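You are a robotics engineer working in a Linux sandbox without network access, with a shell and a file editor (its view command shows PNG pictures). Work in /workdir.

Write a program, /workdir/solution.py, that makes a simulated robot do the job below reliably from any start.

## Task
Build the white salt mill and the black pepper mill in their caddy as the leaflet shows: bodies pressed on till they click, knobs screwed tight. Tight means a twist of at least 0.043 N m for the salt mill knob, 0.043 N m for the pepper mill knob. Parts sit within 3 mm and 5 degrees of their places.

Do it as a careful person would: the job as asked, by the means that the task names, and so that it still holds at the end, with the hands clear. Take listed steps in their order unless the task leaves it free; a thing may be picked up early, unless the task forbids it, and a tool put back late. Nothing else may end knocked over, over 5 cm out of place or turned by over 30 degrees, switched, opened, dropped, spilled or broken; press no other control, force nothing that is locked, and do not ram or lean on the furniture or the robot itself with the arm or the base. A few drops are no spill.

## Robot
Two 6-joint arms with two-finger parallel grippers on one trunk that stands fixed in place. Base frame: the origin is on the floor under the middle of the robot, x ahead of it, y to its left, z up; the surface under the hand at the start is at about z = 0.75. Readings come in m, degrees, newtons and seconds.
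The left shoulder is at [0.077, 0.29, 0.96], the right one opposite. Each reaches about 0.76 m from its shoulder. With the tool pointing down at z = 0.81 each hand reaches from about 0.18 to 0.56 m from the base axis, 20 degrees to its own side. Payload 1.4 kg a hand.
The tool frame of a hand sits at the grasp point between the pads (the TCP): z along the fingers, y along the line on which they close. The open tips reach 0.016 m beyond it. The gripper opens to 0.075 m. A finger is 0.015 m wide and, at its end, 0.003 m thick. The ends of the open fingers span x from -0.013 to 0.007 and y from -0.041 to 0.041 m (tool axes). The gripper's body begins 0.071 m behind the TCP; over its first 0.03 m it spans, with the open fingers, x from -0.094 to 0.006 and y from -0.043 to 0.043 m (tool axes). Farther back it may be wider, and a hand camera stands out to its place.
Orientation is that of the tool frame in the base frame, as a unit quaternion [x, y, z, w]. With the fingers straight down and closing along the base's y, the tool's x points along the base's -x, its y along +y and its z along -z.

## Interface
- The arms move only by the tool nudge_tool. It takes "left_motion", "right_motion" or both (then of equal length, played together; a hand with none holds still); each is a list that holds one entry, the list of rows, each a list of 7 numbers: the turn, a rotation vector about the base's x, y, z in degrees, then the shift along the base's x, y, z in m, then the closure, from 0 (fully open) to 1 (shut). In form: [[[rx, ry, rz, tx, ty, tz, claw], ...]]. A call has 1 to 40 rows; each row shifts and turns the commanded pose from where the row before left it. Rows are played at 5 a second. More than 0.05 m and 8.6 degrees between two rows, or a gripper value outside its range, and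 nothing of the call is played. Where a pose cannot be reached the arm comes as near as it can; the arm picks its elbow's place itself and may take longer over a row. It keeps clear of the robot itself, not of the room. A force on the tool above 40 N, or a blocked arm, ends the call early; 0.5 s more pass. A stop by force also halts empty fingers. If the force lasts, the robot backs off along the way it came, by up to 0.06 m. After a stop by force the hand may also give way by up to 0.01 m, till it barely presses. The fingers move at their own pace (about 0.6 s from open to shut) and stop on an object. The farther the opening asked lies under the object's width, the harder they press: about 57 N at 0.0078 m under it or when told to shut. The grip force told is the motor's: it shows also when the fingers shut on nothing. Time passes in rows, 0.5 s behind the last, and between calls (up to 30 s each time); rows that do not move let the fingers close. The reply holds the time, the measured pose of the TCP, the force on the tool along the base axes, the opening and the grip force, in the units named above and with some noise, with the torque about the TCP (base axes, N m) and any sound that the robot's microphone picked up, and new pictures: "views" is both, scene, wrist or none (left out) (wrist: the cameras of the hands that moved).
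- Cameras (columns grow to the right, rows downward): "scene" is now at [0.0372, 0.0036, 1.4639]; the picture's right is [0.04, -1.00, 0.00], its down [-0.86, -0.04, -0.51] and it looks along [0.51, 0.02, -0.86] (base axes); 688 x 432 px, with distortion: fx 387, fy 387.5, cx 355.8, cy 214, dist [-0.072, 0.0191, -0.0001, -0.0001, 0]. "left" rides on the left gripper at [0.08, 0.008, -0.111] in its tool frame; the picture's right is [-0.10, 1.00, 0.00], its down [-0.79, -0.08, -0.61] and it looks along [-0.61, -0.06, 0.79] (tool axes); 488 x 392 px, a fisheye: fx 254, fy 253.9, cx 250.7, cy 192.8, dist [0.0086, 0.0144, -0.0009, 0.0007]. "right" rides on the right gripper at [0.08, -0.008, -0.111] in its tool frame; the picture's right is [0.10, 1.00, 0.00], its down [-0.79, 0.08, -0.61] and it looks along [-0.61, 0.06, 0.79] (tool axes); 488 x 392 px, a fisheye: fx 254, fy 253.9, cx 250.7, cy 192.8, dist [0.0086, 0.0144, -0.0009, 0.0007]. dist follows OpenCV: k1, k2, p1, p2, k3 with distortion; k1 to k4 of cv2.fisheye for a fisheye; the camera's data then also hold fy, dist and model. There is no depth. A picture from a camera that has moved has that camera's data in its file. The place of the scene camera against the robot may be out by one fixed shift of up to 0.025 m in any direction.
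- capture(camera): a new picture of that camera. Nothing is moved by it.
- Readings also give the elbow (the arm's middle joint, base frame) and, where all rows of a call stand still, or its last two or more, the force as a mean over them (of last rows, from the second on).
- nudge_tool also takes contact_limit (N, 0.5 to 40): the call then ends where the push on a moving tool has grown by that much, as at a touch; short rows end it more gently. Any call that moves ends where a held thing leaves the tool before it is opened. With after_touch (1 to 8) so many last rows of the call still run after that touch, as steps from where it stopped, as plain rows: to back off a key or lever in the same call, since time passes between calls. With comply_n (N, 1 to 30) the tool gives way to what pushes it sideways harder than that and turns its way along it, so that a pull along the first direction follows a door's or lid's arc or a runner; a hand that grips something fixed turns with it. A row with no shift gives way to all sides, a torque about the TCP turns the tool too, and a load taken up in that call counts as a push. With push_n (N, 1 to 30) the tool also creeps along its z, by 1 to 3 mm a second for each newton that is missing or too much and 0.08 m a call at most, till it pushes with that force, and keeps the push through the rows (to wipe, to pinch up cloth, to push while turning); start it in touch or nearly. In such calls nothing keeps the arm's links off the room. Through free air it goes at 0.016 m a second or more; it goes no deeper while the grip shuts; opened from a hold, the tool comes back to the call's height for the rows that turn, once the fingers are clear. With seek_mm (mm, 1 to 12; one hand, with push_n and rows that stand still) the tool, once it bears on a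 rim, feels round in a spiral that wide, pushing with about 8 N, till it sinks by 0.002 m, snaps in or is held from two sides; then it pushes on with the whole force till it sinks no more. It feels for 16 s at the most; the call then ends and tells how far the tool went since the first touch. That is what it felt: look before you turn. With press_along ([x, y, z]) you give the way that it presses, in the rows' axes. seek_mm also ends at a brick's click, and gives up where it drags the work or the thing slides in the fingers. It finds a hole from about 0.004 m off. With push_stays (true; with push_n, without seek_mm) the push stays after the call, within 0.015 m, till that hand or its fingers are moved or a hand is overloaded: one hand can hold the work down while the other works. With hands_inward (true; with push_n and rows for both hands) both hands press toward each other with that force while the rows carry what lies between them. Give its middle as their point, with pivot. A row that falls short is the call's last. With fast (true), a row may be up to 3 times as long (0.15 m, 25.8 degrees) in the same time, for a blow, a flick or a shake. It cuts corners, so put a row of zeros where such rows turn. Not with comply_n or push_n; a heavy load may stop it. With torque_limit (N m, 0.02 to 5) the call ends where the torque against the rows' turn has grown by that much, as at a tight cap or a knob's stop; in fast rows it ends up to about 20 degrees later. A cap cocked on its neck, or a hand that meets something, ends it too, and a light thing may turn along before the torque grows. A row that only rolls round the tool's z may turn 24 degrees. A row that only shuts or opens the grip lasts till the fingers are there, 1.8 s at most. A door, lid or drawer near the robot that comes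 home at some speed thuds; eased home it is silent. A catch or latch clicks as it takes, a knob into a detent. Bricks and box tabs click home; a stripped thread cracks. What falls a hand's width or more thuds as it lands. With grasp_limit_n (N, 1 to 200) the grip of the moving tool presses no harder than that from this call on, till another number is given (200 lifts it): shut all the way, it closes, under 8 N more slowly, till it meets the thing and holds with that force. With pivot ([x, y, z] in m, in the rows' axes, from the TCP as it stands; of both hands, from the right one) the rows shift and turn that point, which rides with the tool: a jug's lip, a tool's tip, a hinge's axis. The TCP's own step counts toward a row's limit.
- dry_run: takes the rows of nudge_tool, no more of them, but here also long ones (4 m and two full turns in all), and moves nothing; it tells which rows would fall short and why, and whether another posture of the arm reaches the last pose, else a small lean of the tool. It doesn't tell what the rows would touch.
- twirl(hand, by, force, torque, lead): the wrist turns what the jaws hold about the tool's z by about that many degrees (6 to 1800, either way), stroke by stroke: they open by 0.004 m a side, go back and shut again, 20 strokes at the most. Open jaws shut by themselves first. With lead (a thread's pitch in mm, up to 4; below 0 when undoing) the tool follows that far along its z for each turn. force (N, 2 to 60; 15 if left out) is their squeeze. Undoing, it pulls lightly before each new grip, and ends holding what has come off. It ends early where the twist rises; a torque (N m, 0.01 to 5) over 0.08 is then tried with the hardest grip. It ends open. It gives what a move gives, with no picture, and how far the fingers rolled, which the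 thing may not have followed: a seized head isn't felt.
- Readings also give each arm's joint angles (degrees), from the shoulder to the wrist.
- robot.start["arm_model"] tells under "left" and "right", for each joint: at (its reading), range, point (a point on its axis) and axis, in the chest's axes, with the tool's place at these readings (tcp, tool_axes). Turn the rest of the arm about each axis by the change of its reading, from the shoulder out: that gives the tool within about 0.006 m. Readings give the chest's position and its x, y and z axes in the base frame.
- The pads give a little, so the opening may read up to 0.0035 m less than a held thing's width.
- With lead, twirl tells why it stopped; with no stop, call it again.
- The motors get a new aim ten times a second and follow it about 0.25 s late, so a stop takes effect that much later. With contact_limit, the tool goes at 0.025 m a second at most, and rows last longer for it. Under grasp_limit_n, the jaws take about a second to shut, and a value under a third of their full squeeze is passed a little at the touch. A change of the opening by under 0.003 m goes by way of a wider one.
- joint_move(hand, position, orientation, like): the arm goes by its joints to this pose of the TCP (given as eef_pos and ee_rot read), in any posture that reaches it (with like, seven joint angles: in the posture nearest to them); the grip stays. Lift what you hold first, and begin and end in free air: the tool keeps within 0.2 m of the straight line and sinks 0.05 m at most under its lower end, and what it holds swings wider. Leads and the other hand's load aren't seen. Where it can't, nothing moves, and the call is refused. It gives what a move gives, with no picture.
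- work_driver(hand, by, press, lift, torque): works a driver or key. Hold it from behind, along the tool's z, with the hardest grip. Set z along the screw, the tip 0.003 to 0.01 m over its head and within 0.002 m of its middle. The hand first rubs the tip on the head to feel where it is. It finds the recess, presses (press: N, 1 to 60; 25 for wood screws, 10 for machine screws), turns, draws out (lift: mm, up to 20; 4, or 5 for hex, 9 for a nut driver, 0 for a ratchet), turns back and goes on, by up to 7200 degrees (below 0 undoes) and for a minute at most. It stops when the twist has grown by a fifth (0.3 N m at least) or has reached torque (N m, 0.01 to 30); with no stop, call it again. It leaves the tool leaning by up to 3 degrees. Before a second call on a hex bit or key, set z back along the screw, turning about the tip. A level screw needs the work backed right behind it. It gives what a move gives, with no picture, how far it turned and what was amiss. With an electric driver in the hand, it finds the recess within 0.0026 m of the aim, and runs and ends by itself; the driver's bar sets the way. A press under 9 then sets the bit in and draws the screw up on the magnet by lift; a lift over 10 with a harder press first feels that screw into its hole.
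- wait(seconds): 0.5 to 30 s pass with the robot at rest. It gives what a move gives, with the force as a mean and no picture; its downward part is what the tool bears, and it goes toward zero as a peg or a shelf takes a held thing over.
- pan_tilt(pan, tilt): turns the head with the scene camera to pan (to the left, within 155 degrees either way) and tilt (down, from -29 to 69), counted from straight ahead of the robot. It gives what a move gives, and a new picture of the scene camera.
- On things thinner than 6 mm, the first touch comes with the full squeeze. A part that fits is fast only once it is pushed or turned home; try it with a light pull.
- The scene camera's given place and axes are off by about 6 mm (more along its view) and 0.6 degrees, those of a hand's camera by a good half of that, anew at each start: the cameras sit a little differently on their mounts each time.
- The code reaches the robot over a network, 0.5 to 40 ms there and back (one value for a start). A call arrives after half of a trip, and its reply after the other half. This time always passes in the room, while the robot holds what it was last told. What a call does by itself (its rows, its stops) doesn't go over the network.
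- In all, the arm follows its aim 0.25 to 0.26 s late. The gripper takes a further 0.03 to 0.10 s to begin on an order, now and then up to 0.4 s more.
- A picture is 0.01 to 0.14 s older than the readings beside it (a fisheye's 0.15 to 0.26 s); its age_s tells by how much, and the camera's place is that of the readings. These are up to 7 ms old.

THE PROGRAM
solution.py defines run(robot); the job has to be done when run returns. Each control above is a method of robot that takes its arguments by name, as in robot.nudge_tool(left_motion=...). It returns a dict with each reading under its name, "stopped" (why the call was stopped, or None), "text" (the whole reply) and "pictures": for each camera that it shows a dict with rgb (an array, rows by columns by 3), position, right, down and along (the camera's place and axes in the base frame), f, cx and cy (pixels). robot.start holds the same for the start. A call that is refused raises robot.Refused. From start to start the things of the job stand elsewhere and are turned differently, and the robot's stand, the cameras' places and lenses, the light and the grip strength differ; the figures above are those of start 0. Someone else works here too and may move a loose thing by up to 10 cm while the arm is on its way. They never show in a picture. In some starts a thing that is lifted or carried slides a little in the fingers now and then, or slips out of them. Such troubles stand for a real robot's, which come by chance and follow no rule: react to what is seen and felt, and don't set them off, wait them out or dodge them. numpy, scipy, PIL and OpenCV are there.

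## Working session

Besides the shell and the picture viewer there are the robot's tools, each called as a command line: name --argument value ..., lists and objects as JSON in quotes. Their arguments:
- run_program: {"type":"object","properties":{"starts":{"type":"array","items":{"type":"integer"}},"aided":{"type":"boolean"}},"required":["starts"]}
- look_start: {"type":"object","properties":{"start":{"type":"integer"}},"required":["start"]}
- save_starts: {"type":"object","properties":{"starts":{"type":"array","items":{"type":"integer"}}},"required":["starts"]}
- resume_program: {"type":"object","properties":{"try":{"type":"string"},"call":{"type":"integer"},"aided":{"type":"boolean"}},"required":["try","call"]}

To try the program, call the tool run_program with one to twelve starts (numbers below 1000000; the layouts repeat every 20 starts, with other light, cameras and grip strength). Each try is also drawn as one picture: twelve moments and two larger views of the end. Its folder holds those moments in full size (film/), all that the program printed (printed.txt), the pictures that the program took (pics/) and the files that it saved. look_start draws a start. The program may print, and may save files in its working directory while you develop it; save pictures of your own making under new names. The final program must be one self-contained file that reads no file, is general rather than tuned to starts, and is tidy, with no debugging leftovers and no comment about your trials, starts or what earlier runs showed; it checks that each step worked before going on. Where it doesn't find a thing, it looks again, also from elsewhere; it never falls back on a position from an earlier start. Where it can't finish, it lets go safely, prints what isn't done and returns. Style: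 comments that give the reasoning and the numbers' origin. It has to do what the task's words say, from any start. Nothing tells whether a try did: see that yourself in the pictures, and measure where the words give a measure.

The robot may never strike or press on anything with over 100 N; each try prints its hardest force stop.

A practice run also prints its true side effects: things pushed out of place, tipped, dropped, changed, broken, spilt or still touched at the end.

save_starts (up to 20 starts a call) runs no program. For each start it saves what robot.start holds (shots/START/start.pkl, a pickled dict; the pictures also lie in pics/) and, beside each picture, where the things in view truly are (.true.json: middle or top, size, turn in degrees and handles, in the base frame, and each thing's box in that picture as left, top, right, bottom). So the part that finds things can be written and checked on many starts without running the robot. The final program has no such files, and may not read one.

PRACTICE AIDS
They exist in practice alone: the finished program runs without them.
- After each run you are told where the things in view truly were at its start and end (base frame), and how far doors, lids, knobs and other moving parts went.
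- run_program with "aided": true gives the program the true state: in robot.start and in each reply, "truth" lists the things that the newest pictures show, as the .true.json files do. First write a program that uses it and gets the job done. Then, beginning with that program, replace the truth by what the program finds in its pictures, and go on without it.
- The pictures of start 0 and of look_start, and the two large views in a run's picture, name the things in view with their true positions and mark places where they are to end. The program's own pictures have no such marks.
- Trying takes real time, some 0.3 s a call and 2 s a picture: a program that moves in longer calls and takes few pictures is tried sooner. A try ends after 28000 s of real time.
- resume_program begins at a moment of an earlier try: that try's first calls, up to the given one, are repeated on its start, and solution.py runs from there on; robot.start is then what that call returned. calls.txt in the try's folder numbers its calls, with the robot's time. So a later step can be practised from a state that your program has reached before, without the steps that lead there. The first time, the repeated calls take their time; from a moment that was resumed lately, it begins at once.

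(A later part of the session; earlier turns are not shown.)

```bash
cd /workdir; cat src/p5_find.py src/p6_world.py
```

```text
# ---------------------------------------------------------------- finding things

# Maps of the table have cells of 2 mm, and reach farther than the hands do.
CELL, CORNER, CELLS = 2 * MM, np.array([0.0, -0.8]), (480, 800)
GRID = np.dstack([CORNER + CELL * np.dstack(np.indices(CELLS)), np.full(CELLS, TABLE)])


def cell(X):
    return np.clip((X[..., :2] - CORNER) / CELL + 0.5, 0, np.subtract(CELLS, 1)).astype(np.int32)


def disc(radius):
    return cv2.getStructuringElement(cv2.MORPH_ELLIPSE, (2 * radius + 1,) * 2)


def ramp(value, low, high):
    return np.clip((value - low) / (high - low), 0, 1)


def fill(image, cells, value):
    hull = cv2.convexHull(np.ascontiguousarray(cells[:, ::-1] * 8, np.float32)).round().astype(np.int32)
    return cv2.fillConvexPoly(image, hull, value, shift=3)


class Chart:
    """A picture laid flat on the table, and how clearly each cell shows something other than
    wood. Colours count against the wood nearby, so light, shade and cast don't matter."""

    def __init__(self, view):
        self.view, self.eye = view, view.p
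        uv = view.project(GRID).reshape(*CELLS, 2)
        steep = np.linalg.norm(GRID - view.p, axis=2) < 2.2 * (view.p[2] - TABLE)
        self.seen = (view.at(view.free, uv) > 0) & steep
        red, green, blue = np.log(np.maximum(view.sample(uv), 0) + 6).transpose(2, 0, 1)
        colour = np.dstack([red - blue, green - 0.6 * red - 0.4 * blue, (red + green + blue) / 3])
        # Wood is the only warm colour that covers much of the table.
        usual = np.median(colour[self.seen & (colour[..., 0] > 0.3)], axis=0) if self.seen.any() else np.zeros(3)
        wood = self.seen & (np.abs(colour - usual) < [0.25, 0.1, 0.7]).all(axis=2)
        for _ in range(2):
            weight = np.float32(wood)[..., None]
            sums = cv2.GaussianBlur(cv2.resize(np.dstack([colour * weight, weight]), None, fx=0.25, fy=0.25,
                                               interpolation=cv2.INTER_AREA), (0, 0), 4)
            warmth, tint, light = (colour - cv2.resize((sums[..., :3] + 0.003 * usual) / (sums[..., 3:] + 0.003),
                                                       CELLS[::-1])).transpose(2, 0, 1)
            # The kit is white, grey, steel and black; what is green or orange isn't of it.
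            foreign = np.maximum(ramp(tint, 0.1, 0.25), ramp(warmth, 0.25, 0.5)) * ramp(light, -0.9, -0.6)
            self.odd = np.max([ramp(-warmth, 0.08, 0.33), ramp(-light, 0.3, 0.6), foreign], axis=0)
            wood = self.seen & (cv2.dilate(self.odd, disc(2)) < 0.2)
        self.light, self.explained = light, np.zeros(CELLS, np.uint8)
        # Nothing of the kit is 0.12 m both ways; the robot's base shows before the table's edge.
        vast = cv2.morphologyEx(np.uint8(~self.seen | (self.odd > 0.4)), cv2.MORPH_OPEN, np.ones((61, 61), np.uint8))
        self.blind = (vast > 0) | ~self.seen | (GRID[..., 0] < 0.22) | (cv2.dilate(foreign, disc(2)) > 0.6)

    def shadow(self, X):
        """Where points show in the chart, in cells."""
        reach = (self.eye[2] - TABLE) / np.maximum(self.eye[2] - X[..., 2:], 0.02)
        return (self.eye[:2] + (X[..., :2] - self.eye[:2]) * reach - CORNER) / CELL

    def explain(self, thing):
        for X in thing.pieces(0.005):
            fill(self.explained, self.shadow(X), 1)

    def evidence(self):
        """1 for what may be a part, 0 for wood, and a half where the picture can't tell."""
        blind = self.blind | (cv2.dilate(self.explained, disc(2)) > 0)
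        return np.pad(np.where(blind, 0.5, self.odd), 200, constant_values=0.5).astype(np.float32)

    def filled(self, thing):
        """How much of a thing's outline shows something."""
        inner = np.zeros(CELLS, np.uint8)
        for X in thing.pieces():
            fill(inner, self.shadow(X), 1)
        return self.evidence()[200:-200, 200:-200][inner > 0].mean() if inner.any() else 0.5

    def match(self, evidence, shape, p, R, reach):
        """Shift a shape by up to reach cells to where it covers the most evidence and has the
        least just round it. Returns the difference of the two, and the place."""
        spots = [self.shadow(placed(X, p, R)) for X in shape.pieces()]
        low = np.floor(np.vstack(spots).min(axis=0)).astype(int) - 5
        high = np.ceil(np.vstack(spots).max(axis=0)).astype(int) + 6
        if (low < reach - 200).any() or (high > np.add(CELLS, 200 - reach)).any():
            return 0.0, p
        inner = np.zeros(high - low, np.uint8)
        for spot in spots:
            fill(inner, spot - low, 1)
        outer = cv2.dilate(inner, disc(4)) - cv2.dilate(inner, disc(1))
        window = evidence[tuple(slice(a + 200 - reach, b + 200 + reach) for a, b in zip(low, high))]
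        scores = cv2.matchTemplate(window, np.float32(inner / inner.sum() - outer / outer.sum()), cv2.TM_CCORR)
        shift = np.subtract(np.unravel_index(scores.argmax(), scores.shape), reach)
        return scores.max(), p + np.r_[shift * CELL * (1 - shape.height / 2 / (self.eye[2] - TABLE)), 0]

    def sharpen(self, shape, p, R):
        """Move a shape a little to where its rims lie best on the picture's edges. Returns how
        well they do, and the pose."""
        points, normals = outline(self.view, shape, p, R, [(shape, p, R)], 1.0)
        if len(points) < 5:
            return 0.0, p, R
        places = p + np.array([(x, y, 0) for x in range(-3, 4) for y in range(-3, 4)]) * MM
        turns = [rz(a * DEG) @ R for a in range(-3, 4)] if isinstance(shape, Slab) else [R]
        uv = self.view.project(np.array([placed(points, places, axes) for axes in turns])).reshape(-1, len(points), 2)
        merits = self.view.edge_score(uv, normals, 0).mean(axis=1)
        return merits.max(), places[merits.argmax() % len(places)], turns[merits.argmax() // len(places)]

    def lightness(self, X):
        cells = cell(self.shadow(X) * CELL + CORNER)
        return self.light[cells[..., 0], cells[..., 1]]

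    def sightings(self, shape, least):
        """Poses on the table at which the shape stands out by least or more: (score, p, R)."""
        evidence, found = self.evidence(), []
        shown = (evidence * (evidence != 0.5))[200:-200, 200:-200]
        girth = min(shape.half) if isinstance(shape, Slab) else shape.radius
        if girth < 0.012:
            # A small part is a spot of its own, not much larger than itself, and not the end of something.
            _, spots, sizes, _ = cv2.connectedComponentsWithStats(cv2.dilate(np.uint8(shown > 0.25), disc(1)))
            shown = shown * (sizes[spots, 4] * CELL ** 2 < (4.6 * girth) ** 2 + 0.0003)
        mass = cv2.blur(shown, (int(1.4 * girth / CELL),) * 2)
        turns = [rz(a * DEG) for a in range(0, 180, 6)] if isinstance(shape, Slab) else [np.eye(3)]
        # A shape's outline changes slowly with its place, so one serves for a tile of 25 cells.
        for tile in np.unique(np.argwhere(mass > least) // 25, axis=0):
            p = np.r_[CORNER + (tile * 25 + 12) * CELL, TABLE]
            p[:2] += (self.eye - p)[:2] * shape.height / 2 / (self.eye[2] - TABLE)
            score, p, R = max(((*self.match(evidence, shape, p, R, 13), R) for R in turns), key=lambda m: m[0])
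            if score > 0.7 * least:
                found.append(max(((*self.match(evidence, shape, p, spin @ R, 5), spin @ R)
                                  for spin in turns[:2] + turns[-1:]), key=lambda m: m[0]))
        found.sort(key=lambda m: -m[0])
        return [(score, p, R) for k, (score, p, R) in enumerate(found)
                if score > least and mass[tuple(cell(self.shadow(p + UP * shape.height / 2) * CELL + CORNER))] > 0.2
                and all(np.linalg.norm(p - other[1]) > girth for other in found[:k])]

# ---------------------------------------------------------------- the robot and what it knows

MILLS = ("salt", "pepper")
SOCKETS = np.array([(-30, 0, 2), (30, 0, 2)]) * MM
# What tells the slabs' two ends apart: the caddy's white lettering, and the salt shaft's white cone.
MARKS = {"caddy": box(-65, 65, -37, -28, 18, 18, 3), "holder": box(-34, -26, -4, 4, 14, 20, 3)}
# How light things are, as the logarithm of their ratio to the wood.
TONES = {"salt": (-0.1, 2), "pepper": (-4, -0.15), "spring": (-0.6, 0.2), "salt knob": (0.1, 2), "pepper knob": (-4, -0.6),
         "caddy": (-0.9, 0.6), "holder": (-0.75, 0.15)}
# Things that are looked for together, as they look alike, and how clearly they must stand out.
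LOOKALIKES = {("caddy",): 0.55, ("holder",): 0.65, ("body",): 0.6, ("foot", "head"): 0.68, ("ring",): 0.68,
              ("knob",): 0.65, ("spring",): 0.5}


class Setback(Exception):
    """A step didn't work out as planned; the job goes on from what is then seen."""


# A picture or a posture that the geometry can't digest is a setback like any other.
TROUBLES = (Setback, ArithmeticError, LookupError, ValueError, cv2.error)


class World:
    """The robot's calls, and the belief about arms, cameras and things that follows from them."""

    def __init__(self, robot):
        self.robot, self.reply, self.heard, self.adrift = robot, robot.start, "", False
        self.rng = np.random.default_rng(0)
        self.belief = Belief()
        self.arms = [Arm(self.belief, name, robot.start) for name in SIDE]
        self.head = Frame(self.belief)
        self.caddy, self.holder = Thing(self.belief, "caddy"), Thing(self.belief, "holder")
        self.parts = [Thing(self.belief, kind, mill) for kind in PARTS for mill in MILLS]
        self.things = [self.caddy, self.holder, *self.parts]
        for mill in MILLS:
            self.part(mill, "shaft").attach(*self.socket(mill))
        # Of all else on the table, in cells of 8 mm: how high it can be, and where something was seen.
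        self.ceiling, self.suspect = np.full(GRID[::4, ::4].shape[:2], 0.5), False
        self.clutter = np.zeros(CELLS, np.float32)

    def part(self, mill, kind):
        return next(t for t in self.parts if (t.mill, t.kind) == (mill, kind))

    def socket(self, mill):
        """A shaft's pose in its holder, as for attach."""
        return self.holder, SOCKETS[MILLS.index(mill)], np.eye(3), spread(0.6, np.array([0.4, 0.4, 0]))

    def other(self, arm):
        return self.arms[arm is self.arms[0]]

    def known(self):
        return [t for t in self.things if t.known()]

    # ------------------------------------------------ calls

    def call(self, tool, **arguments):
        try:
            self.reply = getattr(self.robot, tool)(**arguments)
        except self.robot.Refused as refusal:
            self.lose_aim(refusal)
        for arm in self.arms:
            arm.read(self.reply)
        self.heard += " ".join(line for line in self.reply["text"].split("\n") if line.startswith("heard"))
        return self.reply

    def lose_aim(self, why):
        """After a stop the robot's aim is only known to lie near the readings."""
        for arm in self.arms:
            arm.aim = arm.read_pose
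        self.adrift = True
        raise Setback(why)

    def play(self, arm, rows, views="none", **options):
        for first in range(0, len(rows), 40):
            reply = self.call("nudge_tool", **{arm.name + "_motion": [rows[first:first + 40]]},
                              views=views if first + 40 >= len(rows) else "none", **options)
            why, thing = reply["stopped"], arm.held
            if "out of reach" in reply["text"]:
                why = "a pose was out of reach"
                arm.barred.append(arm.posture())
            if thing and ("left the tool" in str(why) or arm.opening < 0.4 * PARTS[thing.kind].width):
                thing.found, arm.held, why = False, None, f"the {thing.name} slipped out of the fingers"
            if why:
                self.lose_aim(why)

    # ------------------------------------------------ following things by their edges

    def take_in(self, view, things, solid=True):
        """Fit the things' outlines to a picture and learn from those that fit; returns how well
        each thing in view fits, from 0 to 1."""
        def traced():
            solids = [(t.shape, *t.pose()) for t in things if solid]
            traces = [t for t in (Trace(view, thing, solids) for thing in things) if len(t.points) >= 10]
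            for trace in traces:
                trace.linearise()
            return traces

        prior, traces = self.belief.x.copy(), traced()
        doubt = np.array([t.doubt() for t in traces])
        if (doubt > 2).any():
            search(self.belief, view, traces, self.rng)
        for reaches in ((4, 2.5), (2, 1.5)):
            traces = traced()
            if traces:
                P = settle(self.belief, view, traces, prior, reaches)
        good = [t for t in traces if t.support > 0.3]
        # After a wide search a middling fit may be chance.
        if not good or np.median(doubt) > 6 and np.mean([t.support for t in traces]) < 0.45:
            self.belief.x = prior
        else:
            self.belief.P = P if len(good) == len(traces) else settle(self.belief, view, good, prior, (1.5,))
        view.refresh()
        return {t.thing: t.support for t in traces}

    def trial(self, view, thing, *pose):
        """How well a thing's outline would fit a picture from where it is, or from another pose
        (given as for attach). The belief stays as it was."""
        kept = thing.parent, thing.p, thing.R, thing.found, self.belief.x.copy(), self.belief.P.copy()
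        if pose:
            thing.attach(*pose)
        fit = self.take_in(view, [thing]).get(thing, 0.0)
        thing.parent, thing.p, thing.R, thing.found, self.belief.x, self.belief.P = kept
        view.refresh()
        return fit

    def follow_slide(self, view, thing):
        """A held part may slide along its axis and swivel between the pads. Where its outline fits
        badly, the likeliest such moves are tried, and one is believed if it fits clearly better."""
        (p, R), arm, present = thing.local(), thing.parent, self.trial(view, thing)
        if not 0 < present < 0.67:
            return
        poses = [(PAD + ry(swivel * DEG) @ (p + slide * MM * R[:, 2] - PAD), ry(swivel * DEG) @ R)
                 for slide in range(-16, 8) for swivel in range(-6, 7)]
        points, normals = outline(view, thing.shape, *thing.pose(), [(thing.shape, *thing.pose())])
        uv = view.project(placed(placed(points, *map(np.array, zip(*poses))), *arm.pose()))
        merits = view.edge_score(uv.reshape(len(poses), -1, 2), normals, 1).mean(axis=1)
        doubt = spread(np.array([1, 0.3, 1]), np.array([0.4, 1, 0.3]))
        fit, pose = max(((self.trial(view, thing, arm, *pose, doubt), pose)
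                         for pose in [(p, R), *(poses[k] for k in np.argsort(-merits)[:4])]), key=lambda pair: pair[0])
        if fit > present + 0.13:
            thing.attach(arm, *pose, doubt)

    def tell_apart(self, view, thing):
        """From afar a foot and a head look alike. Where the outline of the other fits clearly
        better in a hand's picture, the two have been mistaken for each other."""
        twin = self.part(thing.mill, "head" if thing.kind == "foot" else "foot")
        here, there = ((None, t.pose()[0], np.eye(3), spread(np.array([5, 5, 0]), 0)) for t in (thing, twin))
        if not (twin.found and twin.parent) and self.trial(view, twin, *here) > max(0.6, self.trial(view, thing, *here) + 0.12):
            thing.attach(*there)
            thing.found = twin.found
            twin.attach(*here)

    def see(self, arm):
        """Learn from the hand's picture in the last reply."""
        self.view = view = View(self.reply["pictures"][arm.name], arm.camera)
        if arm.opening > 0.06 and not arm.held:
            arm.fingers.shape = Fingers(arm.opening)
            self.take_in(view, [arm.fingers], solid=False)
            view.responses.clear()
        arm.mask(view)
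        for X in self.other(arm).pieces():
            view.cover(X, 1)
        # A spring's coils have edges everywhere, so its outline would fit at any height.
        if arm.held and arm.held.kind != "spring":
            self.follow_slide(view, arm.held)
        self.fits = self.take_in(view, self.known())
        for thing, fit in self.fits.items():
            if thing.kind in ("foot", "head") and thing.parent is None and thing.found and fit < 0.5:
                self.tell_apart(view, thing)
        for mill in MILLS:
            foot, shaft = self.part(mill, "foot"), self.part(mill, "shaft")
            # A shaft that has slipped out may have dropped back into its holder.
            if self.holder.found and not shaft.found and self.trial(view, shaft, *self.socket(mill)) > 0.55:
                shaft.attach(*self.socket(mill))
            if foot.parent is self.caddy:
                # The well leaves the foot 1.6 mm each way.
                off = self.belief.x[foot.block][:2]
                off *= 1.8 * MM / max(np.linalg.norm(off), 1.8 * MM)
        return self.fits

    # ------------------------------------------------ finding things by their colour

    def pin(self, view, thing, p, R):
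        """Set a thing on the table where it shows in a picture. That ties it to the camera, to
        about a pixel, and so it shares the doubt of the camera's place."""
        slab = isinstance(thing.shape, Slab)
        thing.attach(None, p, R, spread(np.array([200, 200, 0]), np.array([0, 0, 90 * slab])))
        X = placed(thing.shape.cloud[::4] if slab else UP[None] * thing.shape.height / 2, p, R)
        self.belief.confirm(view.flow(X).reshape(-1, 6) @ (thing.twists() - view.camera.twists()) / 0.8)

    def discover(self, chart):
        """Look for all that is missing, large things first, as they hide and resemble the most."""
        for thing in self.known():
            chart.explain(thing)
        for kinds, least in LOOKALIKES.items():
            while offers := [offer for kind in kinds for offer in self.offers(chart, kind, least)]:
                _, thing, p, R = max(offers, key=lambda offer: offer[0])
                self.pin(chart.view, thing, p, R)
                for t in self.known():
                    if thing in t.carriers():
                        chart.explain(t)
        self.carve(chart)

    def offers(self, chart, kind, least):
        """The sightings that suit a missing thing of a kind: merit, thing and pose."""
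        missing, shape = [t for t in self.things if t.kind == kind and not t.found], SHAPES[kind]
        for score, p, R in chart.sightings(shape, least) if missing else ():
            edges, p, R = chart.sharpen(shape, p, R)
            tone = np.median(chart.lightness(placed(shape.cloud * [0.8, 0.8, 1], p, R)))
            for thing in missing:
                if kind in MARKS:
                    # Parts may hide the marks later on, but then the former turn is known.
                    ways, former = (R, rz(np.pi) @ R), thing.pose()
                    R = max(ways, key=lambda R: R[:, 0] @ former[1][:, 0] if former[0].any()
                            else chart.lightness(placed(MARKS[kind], p, R)).mean())
                darkest, lightest = TONES.get(kind) or TONES.get(thing.name) or TONES[thing.mill]
                if darkest < tone < lightest:
                    # A foot's many fine rims show less clearly than a head's few.
                    yield score + edges + 0.17 * (kind == "foot"), thing, p, R

    def audit(self, chart, things):
        """Check that things still stand where they are thought to, and look for the missing."""
        for thing in things:
            chart.explained[:] = 0
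            for t in self.known():
                if thing not in t.carriers():
                    chart.explain(t)
            p, R = thing.pose()
            score, place = chart.match(chart.evidence(), thing.shape, p, R, 12)
            thing.found = chart.filled(thing) > 0.35 and (score < 0.5 or np.linalg.norm(place - p) < 0.007)
        chart.explained[:] = 0
        self.discover(chart)

    def carve(self, chart):
        """Bound the height of all that isn't of the kit: nothing stands where wood shows through."""
        kit = cv2.dilate(chart.explained, disc(4)) > 0
        strange = cv2.morphologyEx(np.uint8(chart.seen & (chart.odd > 0.3) & ~kit), cv2.MORPH_OPEN, disc(2))
        # Closing fills what shows through a clear thing.
        strange = cv2.dilate(cv2.morphologyEx(strange, cv2.MORPH_CLOSE, disc(12)), disc(2)) > 0
        clear = np.pad(chart.seen[1:-1, 1:-1] & ~strange[1:-1, 1:-1], 1)
        for height in np.r_[0:0.1:0.01, 0.1:0.25:0.02]:
            cells = cell(chart.shadow(GRID[::4, ::4] + UP * height) * CELL + CORNER)
            self.ceiling[clear[cells[..., 0], cells[..., 1]] & (self.ceiling > height)] = height
        # The robot's own base shows before the table's edge.
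        self.suspect = self.suspect | (strange & (GRID[..., 0] > 0.24))[::4, ::4]
        tops = np.where(self.suspect & (self.ceiling > 0), TABLE + self.ceiling + 0.005, 0)
        self.clutter = np.roll(np.kron(tops, np.ones((4, 4))), (-2, -2), (0, 1)).astype(np.float32)

    def overview(self):
        """Check and find things with the head's camera; both hands must be at rest."""
        picture = self.call("pan_tilt", pan=0, tilt=52)["pictures"]["scene"]
        first = not self.head.p.any()
        if first:
            axes = np.array([picture[axis] for axis in ("right", "down", "along")]).T
            self.head.attach(None, picture["position"], Rotation.from_matrix(axes).as_matrix(), spread(13, 0.5))
        view = View(picture, self.head)
        for arm in self.arms:
            for X in arm.pieces():
                view.cover(X, 15 if first else 4)
        self.audit(Chart(view), [t for t in self.known() if t.parent is None])
```

```bash
cd /workdir; cat src/p7_plan.py src/p8_hands.py
```

```text
# ---------------------------------------------------------------- keeping clear

REST = np.array([0.2, 0.33, 1.0])  # the left hand's resting place, out of the head's view


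class Room:
    """A height map of all that stands on the table, swollen by several margins."""

    MARGINS = np.array([0, 4, 8, 14, 22, 32]) * MM

    def __init__(self, clutter, things, pieces=()):
        # A thin rod counts as thicker, so that it can't slip between the hand's points.
        pieces, tops = [*pieces, *(X for thing in things for X in thing.pieces(0.006))], np.zeros_like(clutter)
        for X in sorted(pieces, key=lambda X: X[:, 2].max()):
            fill(tops, cell(X), X[:, 2].max())
        self.levels = np.dstack([cv2.dilate(np.maximum(tops, clutter), disc(round(m / CELL))) for m in self.MARGINS])

    def clearance(self, X):
        """The least gap of each set of points (the last axis but one) to any thing."""
        cells = cell(X)
        above = (X[..., 2:].astype(np.float32) - self.levels[cells[..., 0], cells[..., 1]]).min(axis=-2)
        return np.minimum(above, self.MARGINS).max(axis=-1)


def robot_gap(arm, X):
    """The gap of sets of points to the trunk and to the other hand at its resting place."""
    x, y = X[..., 0], X[..., 1] * arm.side
    return np.minimum(np.hypot(x, y) - 0.13, np.hypot(x - REST[0] + 0.02, y + REST[1]) - 0.12).min(axis=-1)


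def link_cloud(points):
    """Points under the wrist and the forearm, which are about 0.09 m thick."""
    middles = np.vstack([np.linspace(points[2], points[3], 6), points[4:5]])
    return (middles[:, None] + 0.045 * np.vstack([OUTWARD[::16] * 0.8 - UP * 0.6, -UP])).reshape(-1, 3)


def route(arm, goal, room, insist=False):
    """Postures from here to the goal posture, by way of one or two raised ones, spaced by how
    near they pass to anything. If no way is clear: None, or with insist the clearest one."""
    cloud = hand_cloud(round(max(arm.opening, 0.075 * (1 - arm.closure)), 3))
    if arm.held:
        cloud = np.vstack([cloud, placed(arm.held.shape.cloud, *arm.held.local())])

    def survey(postures):
        chains = [arm.chain(q) for q in postures]
        X = np.array([np.vstack([placed(cloud, p, R), link_cloud(points)]) for p, R, points, _ in chains])
        return X, np.min([room.clearance(X), robot_gap(arm, X), X[..., 2].min(axis=1) - TABLE], axis=0)

    def leg(a, b):
        span = np.abs(b - a) @ [0.5, 0.45, 0.35, 0.25, 0.18, 0.12]
        gaps = survey(np.linspace(a, b, int(span / 0.025) + 2))[1]
        return span * (1 + 12 * np.mean((1 - gaps / 0.032) ** 2)) + 100 * (gaps.min() < least)

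    def raised(q):
        """Postures above q with the same pitch of the hand, as far as the wrist allows."""
        tucks = np.array([(25, -25), (5, -5), (0, -25), (-15, 20)]) * DEG
        choices = [q[1:3] + share * (tuck - q[1:3]) for tuck in tucks for share in (0.3, 0.6, 1)]
        choices += [q[1:3] + np.array(step) * DEG for step in ((-7, 0), (-15, 0), (-8, -12), (-18, -18), (-28, 0))]
        out = np.array([[q[0], a, b, min(q[1:4].sum() - a - b, -9 * DEG), *q[4:]] for a, b in choices])
        return [q, *out[arm.leeway(out) > 2 * DEG]]

    start = arm.posture()
    least = min(0.008, survey([start, goal])[1].min() - MM)
    ups, downs = ([(leg(end, q), q) for q in raised(end)] for end in (start, goal))
    ways = sorted((c + d + np.abs(b - a) @ [0.5, 0.45, 0.35, 0.25, 0.18, 0.12], i, j)
                  for i, (c, a) in enumerate(ups) for j, (d, b) in enumerate(downs))
    best, corners = np.inf if insist else 100, None
    for bound, i, j in ways:
        if bound >= best:
            break
        cost = ups[i][0] + downs[j][0] + leg(ups[i][1], downs[j][1])
        if cost < best:
            best, corners = 0.95 * cost, [start, ups[i][1], downs[j][1], goal]
    if corners is None:
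        return None
    # The arm trails its rows and so cuts corners by about half a row: rows are short where it
    # is tight, and toward the end, so that the arm comes to rest without swinging.
    fine = np.vstack([np.linspace(a, b, int(np.abs(b - a).max() / DEG) + 2) for a, b in zip(corners, corners[1:])])
    X, gaps = survey(fine)
    steps = np.linalg.norm(np.diff(X[:, :len(cloud)], axis=0), axis=2).max(axis=1)
    to_go = np.cumsum(steps[::-1])[::-1]
    pace = np.minimum(np.clip(1.5 * gaps[1:], 0.012, 0.05), 0.012 + 0.5 * to_go)
    clock = np.r_[0, np.cumsum(np.maximum(steps / pace, np.abs(np.diff(fine, axis=0)).max(axis=1) / (7 * DEG)) + 1e-9)]
    ticks = np.linspace(0, clock[-1], int(clock[-1]) + 2)[1:]
    return np.stack([np.interp(ticks, clock, joint) for joint in fine.T], axis=1)


# ---------------------------------------------------------------- choosing a grip

YAWS = np.arange(48) * 7.5 * DEG
SPINS = np.array([rz(a) for a in YAWS])
LEANS = np.arange(-35, 61, 5) * DEG
PAD = np.array([0, 0, 0.008])  # the middle of the pads' square ends, in the tool frame


def grip_on(kind, lean, deeper=0.0):
    """A part's pose in the tool frame when the fingers lean so to its axis, with their lowest
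    corner at the part's grip height."""
    height = PARTS[kind].grip - deeper + 0.0065 * np.cos(lean) + 0.0068 * abs(np.sin(lean))
    axes = attitude(0, lean).T
    return PAD - height * axes[:, 2], axes


def tool_at(grip, p, R):
    """The tool's pose that gives a gripped part this pose (or these poses)."""
    axes = R @ grip[1].T
    return p - axes @ grip[0], axes


class Stand:
    """A place where the hand takes or leaves a part: its lower end is at p, and it goes
    straight through the given heights over p. The whole hand must keep off the room; what the
    part sits on or slides over (own) only concerns the hand's body."""

    def __init__(self, p, rises, opening, room, own=None):
        self.p, self.rises, self.room, self.own = p, np.array(rises), room, own
        self.cloud = hand_cloud(min(opening, 0.075))

    def costs(self, arm, grip, reserve=0.0):
        """How awkward each turn of the hand is; infinite where the hand can't reach or hasn't
        room. A plan keeps a reserve, as the grip never comes out quite as planned."""
        places, axes = tool_at(grip, self.p, SPINS)
        places = places + UP * self.rises[:, None, None]
        postures = arm.posture_for(places, np.broadcast_to(axes, (*places.shape, 3)))
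        spare = np.min([arm.leeway(postures), *(np.abs(postures - q).max(axis=-1) - 8 * DEG for q in arm.barred)], axis=(0, 1))
        costs, k = np.full(len(axes), np.inf), np.nonzero(spare > 1.5 * DEG * reserve)[0]
        if len(k):
            X = placed(self.cloud, places[:, k], axes[k])
            body = X[0][:, self.cloud[:, 2] < -0.06]
            # The robot may refuse a hand's body nearer than 0.19 m to its chest, and does at 0.16.
            chest = np.hypot(body[..., 0], np.maximum(np.abs(body[..., 1]) - 0.1, 0)).min(axis=-1) - 0.16
            gap = np.min([*self.room.clearance(X), robot_gap(arm, body), 0.6 * chest,
                          body[..., 2].min(axis=-1) - TABLE - 0.004], axis=0)
            if self.own:
                gap = np.minimum(gap, 2 * self.own.clearance(body))
            cost = (2 * np.maximum(1 - spare[k] / (12 * DEG), 0) ** 2 + 3 * np.maximum(1 - gap / 0.022, 0) ** 2
                    + 0.12 * postures[0, k, 5] ** 2)
            costs[k] = np.where(gap > 0.0015 + 0.002 * reserve, cost, np.inf)
        return costs

    def table(self, arms, kind, leans=LEANS):
        """The costs for each arm, lean and turn."""
        return np.array([[self.costs(arm, grip_on(kind, lean), 1.0) for lean in leans] for arm in arms])


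def best_grip(pick, put):
    """From two tables: the least cost of one grip for both places, and its arm, lean and
    turn at the first place, as indices. A steep hand is stiffer and sees the fit from above."""
    costs = pick.min(axis=2) + put.min(axis=2) + 0.3 * (LEANS / (40 * DEG)) ** 2
    k = np.unravel_index(costs.argmin(), costs.shape)
    return costs[k], *k, pick[k].argmin()


def over_span(table, count):
    """The cost of turning from each turn through the next count steps clockwise."""
    return np.max([np.roll(table, k, axis=-1) for k in range(count + 1)], axis=0)


def widest_stroke(table):
    """The lean, first turn and number of steps of the widest easy stroke in one arm's table."""
    for count in range(24, 1, -1):
        costs = over_span(table, count) + 0.3 * (LEANS[:, None] / (40 * DEG)) ** 2
        lean, first = np.unravel_index(costs.argmin(), costs.shape)
        if costs[lean, first] < 1.2 + 6 / count:
            return lean, first, count
    return 0, 0, 0


# ---------------------------------------------------------------- moving, taking and leaving

# Where the left hand looks from, well above all parts: place, and the hand's turn from the arm's
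# direction and its lean in degrees. The first four postures differ enough to gauge the arm.
LOOKOUTS = [((0.40, 0.15, 0.98), 0, 10), ((0.38, 0.08, 0.95), 50, 0), ((0.50, 0.20, 0.95), -30, 25),
            ((0.34, 0.35, 0.97), 5, 0), ((0.50, 0.33, 0.95), -70, 20), ((0.32, 0.05, 0.96), 0, 0),
            ((0.52, 0.22, 0.96), 20, 20), ((0.42, 0.25, 0.95), 60, 5), ((0.28, 0.25, 0.95), -20, -12)]


class Hands(World):
    whim = 0.0  # how far a step departs from its best plan; it grows with each setback

    def room(self, without=(), pieces=()):
        things = [t for t in self.known() if t not in without and not isinstance(t.parent, Arm)]
        return Room(self.clutter, things, [*pieces, *(X for arm in self.arms if arm.steadying for X in arm.berth(0.012))])

    def look(self, arm, rows=(), free=True):
        """Play rows, come to rest, and learn from the hand's picture."""
        self.play(arm, [*rows, *arm.still(2)], views="wrist")
        if free and arm.lag() > 1.2 * DEG:
            self.play(arm, arm.still(4), views="wrist")
        if free and rows:
            arm.learn_trail()
        return self.see(arm)

    def way_to(self, arm, p, R):
        """Rows that bring the hand through free air to a pose."""
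        if not self.other(arm).steadying:
            self.rest(self.other(arm))
        goal = arm.posture_for(p, R)
        path = route(arm, goal, self.room()) if arm.leeway(goal) > -3 * DEG else None
        if path is None:
            raise Setback(f"no clear way for the {arm.name} hand")
        arm.resting = False
        return arm.rows(path)

    def rest(self, arm):
        if not arm.resting:
            self.play(arm, arm.rows(route(arm, arm.posture_for(REST * [1, arm.side, 1], DOWN), self.room(), insist=True)))
            arm.resting = True

    def rise(self, arm, by):
        p, R = arm.pose()
        return self.look(arm, arm.rows(arm.line(p + UP * by, R, step=0.011)))

    def look_round(self, lookouts, wanted=()):
        """Look over the table with both hands, or only till the wanted things are found."""
        for arm in sorted(self.arms, key=lambda arm: arm.resting):
            for place, heading, lean in lookouts:
                if wanted and all(t.known() for t in wanted):
                    return
                p = np.array(place) * [1, arm.side, 1]
                x, y, _ = p - shoulder(arm.side)
                R = attitude(np.arctan2(y, x) + heading * arm.side * DEG, lean * DEG)
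                if not arm.held and route(arm, arm.posture_for(p, R), self.room()) is not None:
                    self.check(self.look(arm, self.way_to(arm, p, R)), always=True)

    def check(self, fits, always=False):
        """Where a loose thing's outline doesn't fit in the last picture, look for it anew."""
        doubtful = [t for t, fit in fits.items() if t.parent is None and fit < 0.35]
        if doubtful or always:
            self.audit(Chart(self.view), doubtful)

    def steer(self, arm, goal, point, limits, tries=4, slant=UP):
        """Correct the tool's pose toward goal() till the miss at a point of the tool frame is
        within limits, or as small as it gets; returns that miss. A miss along slant counts as
        one in height only."""
        weights = np.diag(1 / limits)
        weights[:2, 2] = -slant[:2] / limits[:2]
        for left in range(tries, -1, -1):
            (p, R), (origin, axes) = goal(), arm.pose()
            miss = np.r_[origin - p + (axes - R) @ point, turn_vector(axes @ R.T)]
            posture = arm.trimmed(p, R, point, weights) if left and np.linalg.norm(weights @ miss) > 1.3 else None
            if posture is None:
                return miss
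            self.play(arm, arm.rows([posture]) + arm.still(1))

    def surround(self, arm, thing, grip, spin, opening):
        """Bring the open fingers down round a part, with the hand turned by spin. On the way
        check that it, and all that might be in the way, still stands where it stood."""
        def goal(rise=0.0):
            return tool_at(grip, thing.pose()[0] + UP * rise, spin)

        def go(rows):
            self.check(self.look(arm, rows))
            if thing.parent is None and self.fits.get(thing, 1) < 0.25 - 0.1 * self.whim:
                thing.found = False
            if any(not t.known() or np.linalg.norm(t.pose()[0] - p) > 0.02 for t, p in places.items()):
                raise Setback(f"something near the {thing.name} has been moved")

        places = {t: t.pose()[0] for t in self.known() if np.linalg.norm((t.pose()[0] - thing.pose()[0])[:2]) < 0.2}
        if not self.other(arm).steadying:
            self.rest(self.other(arm))
        arm.open_to(opening)
        go(self.way_to(arm, *goal(0.045)))
        # A thing that has only just been found again is looked at once more from above.
        if np.linalg.norm((goal()[0] - arm.pose()[0])[:2]) > 0.007:
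            go(arm.rows(arm.line(*goal(0.04))))
        go(arm.rows(arm.line(*goal(0.005), step=0.013)))
        if np.linalg.norm(self.steer(arm, goal, PAD, spread(0.9, 2), 3)[:3]) > 0.007:
            raise Setback(f"the hand doesn't get to the {thing.name}")

    def shut(self, arm, thing, force):
        rows = arm.ease()
        arm.open_to(0)
        for _ in range(4):
            self.play(arm, rows + arm.still(2), grasp_limit_n=force)
            if self.reply[arm.name + "_grasp_force"] > 0.5 * force:
                break
            rows = []
        # The pads give, so the opening reads up to 3.5 mm under the width.
        if abs(arm.opening - PARTS[thing.kind].width + 0.001) > 0.0035:
            raise Setback(f"the fingers didn't close on the {thing.name}")

    def take(self, arm, thing, grip, spin):
        """Grip a part and lift it a little."""
        part = PARTS[thing.kind]
        self.surround(arm, thing, grip, spin, part.width + 0.022)
        self.shut(arm, thing, part.force)
        # The fingers centre the part and square it to their faces.
        (p, R), (origin, axes) = thing.pose(), arm.pose()
        p, R = (p - origin) @ axes, axes.T @ R
        height = (PAD - p) @ R[:, 2]
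        middle = (p + height * R[:, 2]) * [1, 0, 1]
        R = turn_onto(R[:, 2], unit(R[:, 2] * [1, 0, 1])) @ R
        thing.attach(arm, middle - height * R[:, 2], R, spread(np.array([1.0, 0.4, 0.8]), np.array([0.5, 1.0, 0.3])))
        arm.held = thing
        self.rise(arm, 0.035)

    def upright(self, arm, p):
        """The tool pose that holds the part in the hand upright on p."""
        return tool_at(arm.grip(), p, rz(self.heading))

    def carry(self, arm, stand, costs):
        """Bring the held part to the top of a stand, with the hand turned the least awkward way."""
        if np.isinf(costs.min()):
            raise Setback(f"the {arm.held.name} can't be put down as it is held")
        self.heading = YAWS[costs.argmin()]
        self.look(arm, self.way_to(arm, *self.upright(arm, stand.p + UP * stand.rises.max())))

    def lower(self, arm, p, touch=False):
        """Bring the held part straight to p; slowly where it may touch something."""
        path = arm.line(*self.upright(arm, p), step=0.003 if touch else 0.011)
        return self.look(arm, arm.rows(path), free=not touch)

    def press(self, arm, force):
        """Push the held part down where it stands."""
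        posture, point = arm.posture(), arm.held.local()[0]
        self.play(arm, arm.rows([posture] * 4, force * np.array([0.4, 0.8, 1, 1]), point))

    def let_go(self, arm, gap=0.012):
        rows = arm.ease() + arm.still(1)
        arm.open_to(arm.opening + gap)
        arm.held = None
        self.play(arm, rows + arm.still(2))

    def table_stand(self, thing, p, room=None):
        return Stand(p, (0, 0.02, 0.045), PARTS[thing.kind].width + 0.022, room or self.room([thing]))

    def free_stands(self, thing):
        """Free places on the table for a part, the handiest for both hands first."""
        room = self.room([thing])
        places = np.array([(x, y, TABLE) for x in np.arange(0.3, 0.56, 0.035) for y in np.arange(-0.28, 0.29, 0.035)])
        places = places[room.clearance(places[:, None] + OUTWARD[::8] * 0.03 + UP * 0.003) >= 0.022]
        places = sorted(places, key=lambda p: np.hypot(p[0] - 0.36, p[1] - 0.2 * thing.pose()[0][1]))
        return [self.table_stand(thing, p, room) for p in places[:16]]

    def put_down(self, arm, stands):
        """Set the held part down at the easiest of some stands."""
        thing = arm.held
        if not stands:
            raise Setback(f"no free place for the {thing.name}")
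        stand, costs = min(((stand, stand.costs(arm, arm.grip())) for stand in stands), key=lambda pair: pair[1].min())
        self.carry(arm, stand, costs)
        self.lower(arm, stand.p + UP * 0.006)
        self.lower(arm, stand.p - UP * 0.002, touch=True)
        thing.attach(None, [*thing.pose()[0][:2], stand.p[2]], np.eye(3), spread(np.array([1.5, 1.5, 0]), 0))
        self.let_go(arm, 0.02)
        self.rise(arm, 0.045)

    def withdraw(self):
        """From wherever a step broke off: hands straight up and to rest, keeping what they carry."""
        for arm in sorted(self.arms, key=lambda arm: arm.steadying):
            if not arm.resting:
                if not arm.held:
                    self.let_go(arm, 0.018)
                arm.steadying = False
                # A finished mill stands 0.156 m high.
                lowest = arm.held.pose()[0][2] if arm.held else arm.pose()[0][2] - 0.016
                if lowest < TABLE + 0.165:
                    self.rise(arm, TABLE + 0.175 - lowest)
                self.rest(arm)
        if self.adrift:
            for arm in self.arms:
                # A move to a given pose makes the robot's aim known again.
                self.call("joint_move", hand=arm.name, position=arm.aim[0].round(4).tolist(),
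                          orientation=Rotation.from_matrix(arm.aim[1]).as_quat().tolist())
            self.adrift = False
```

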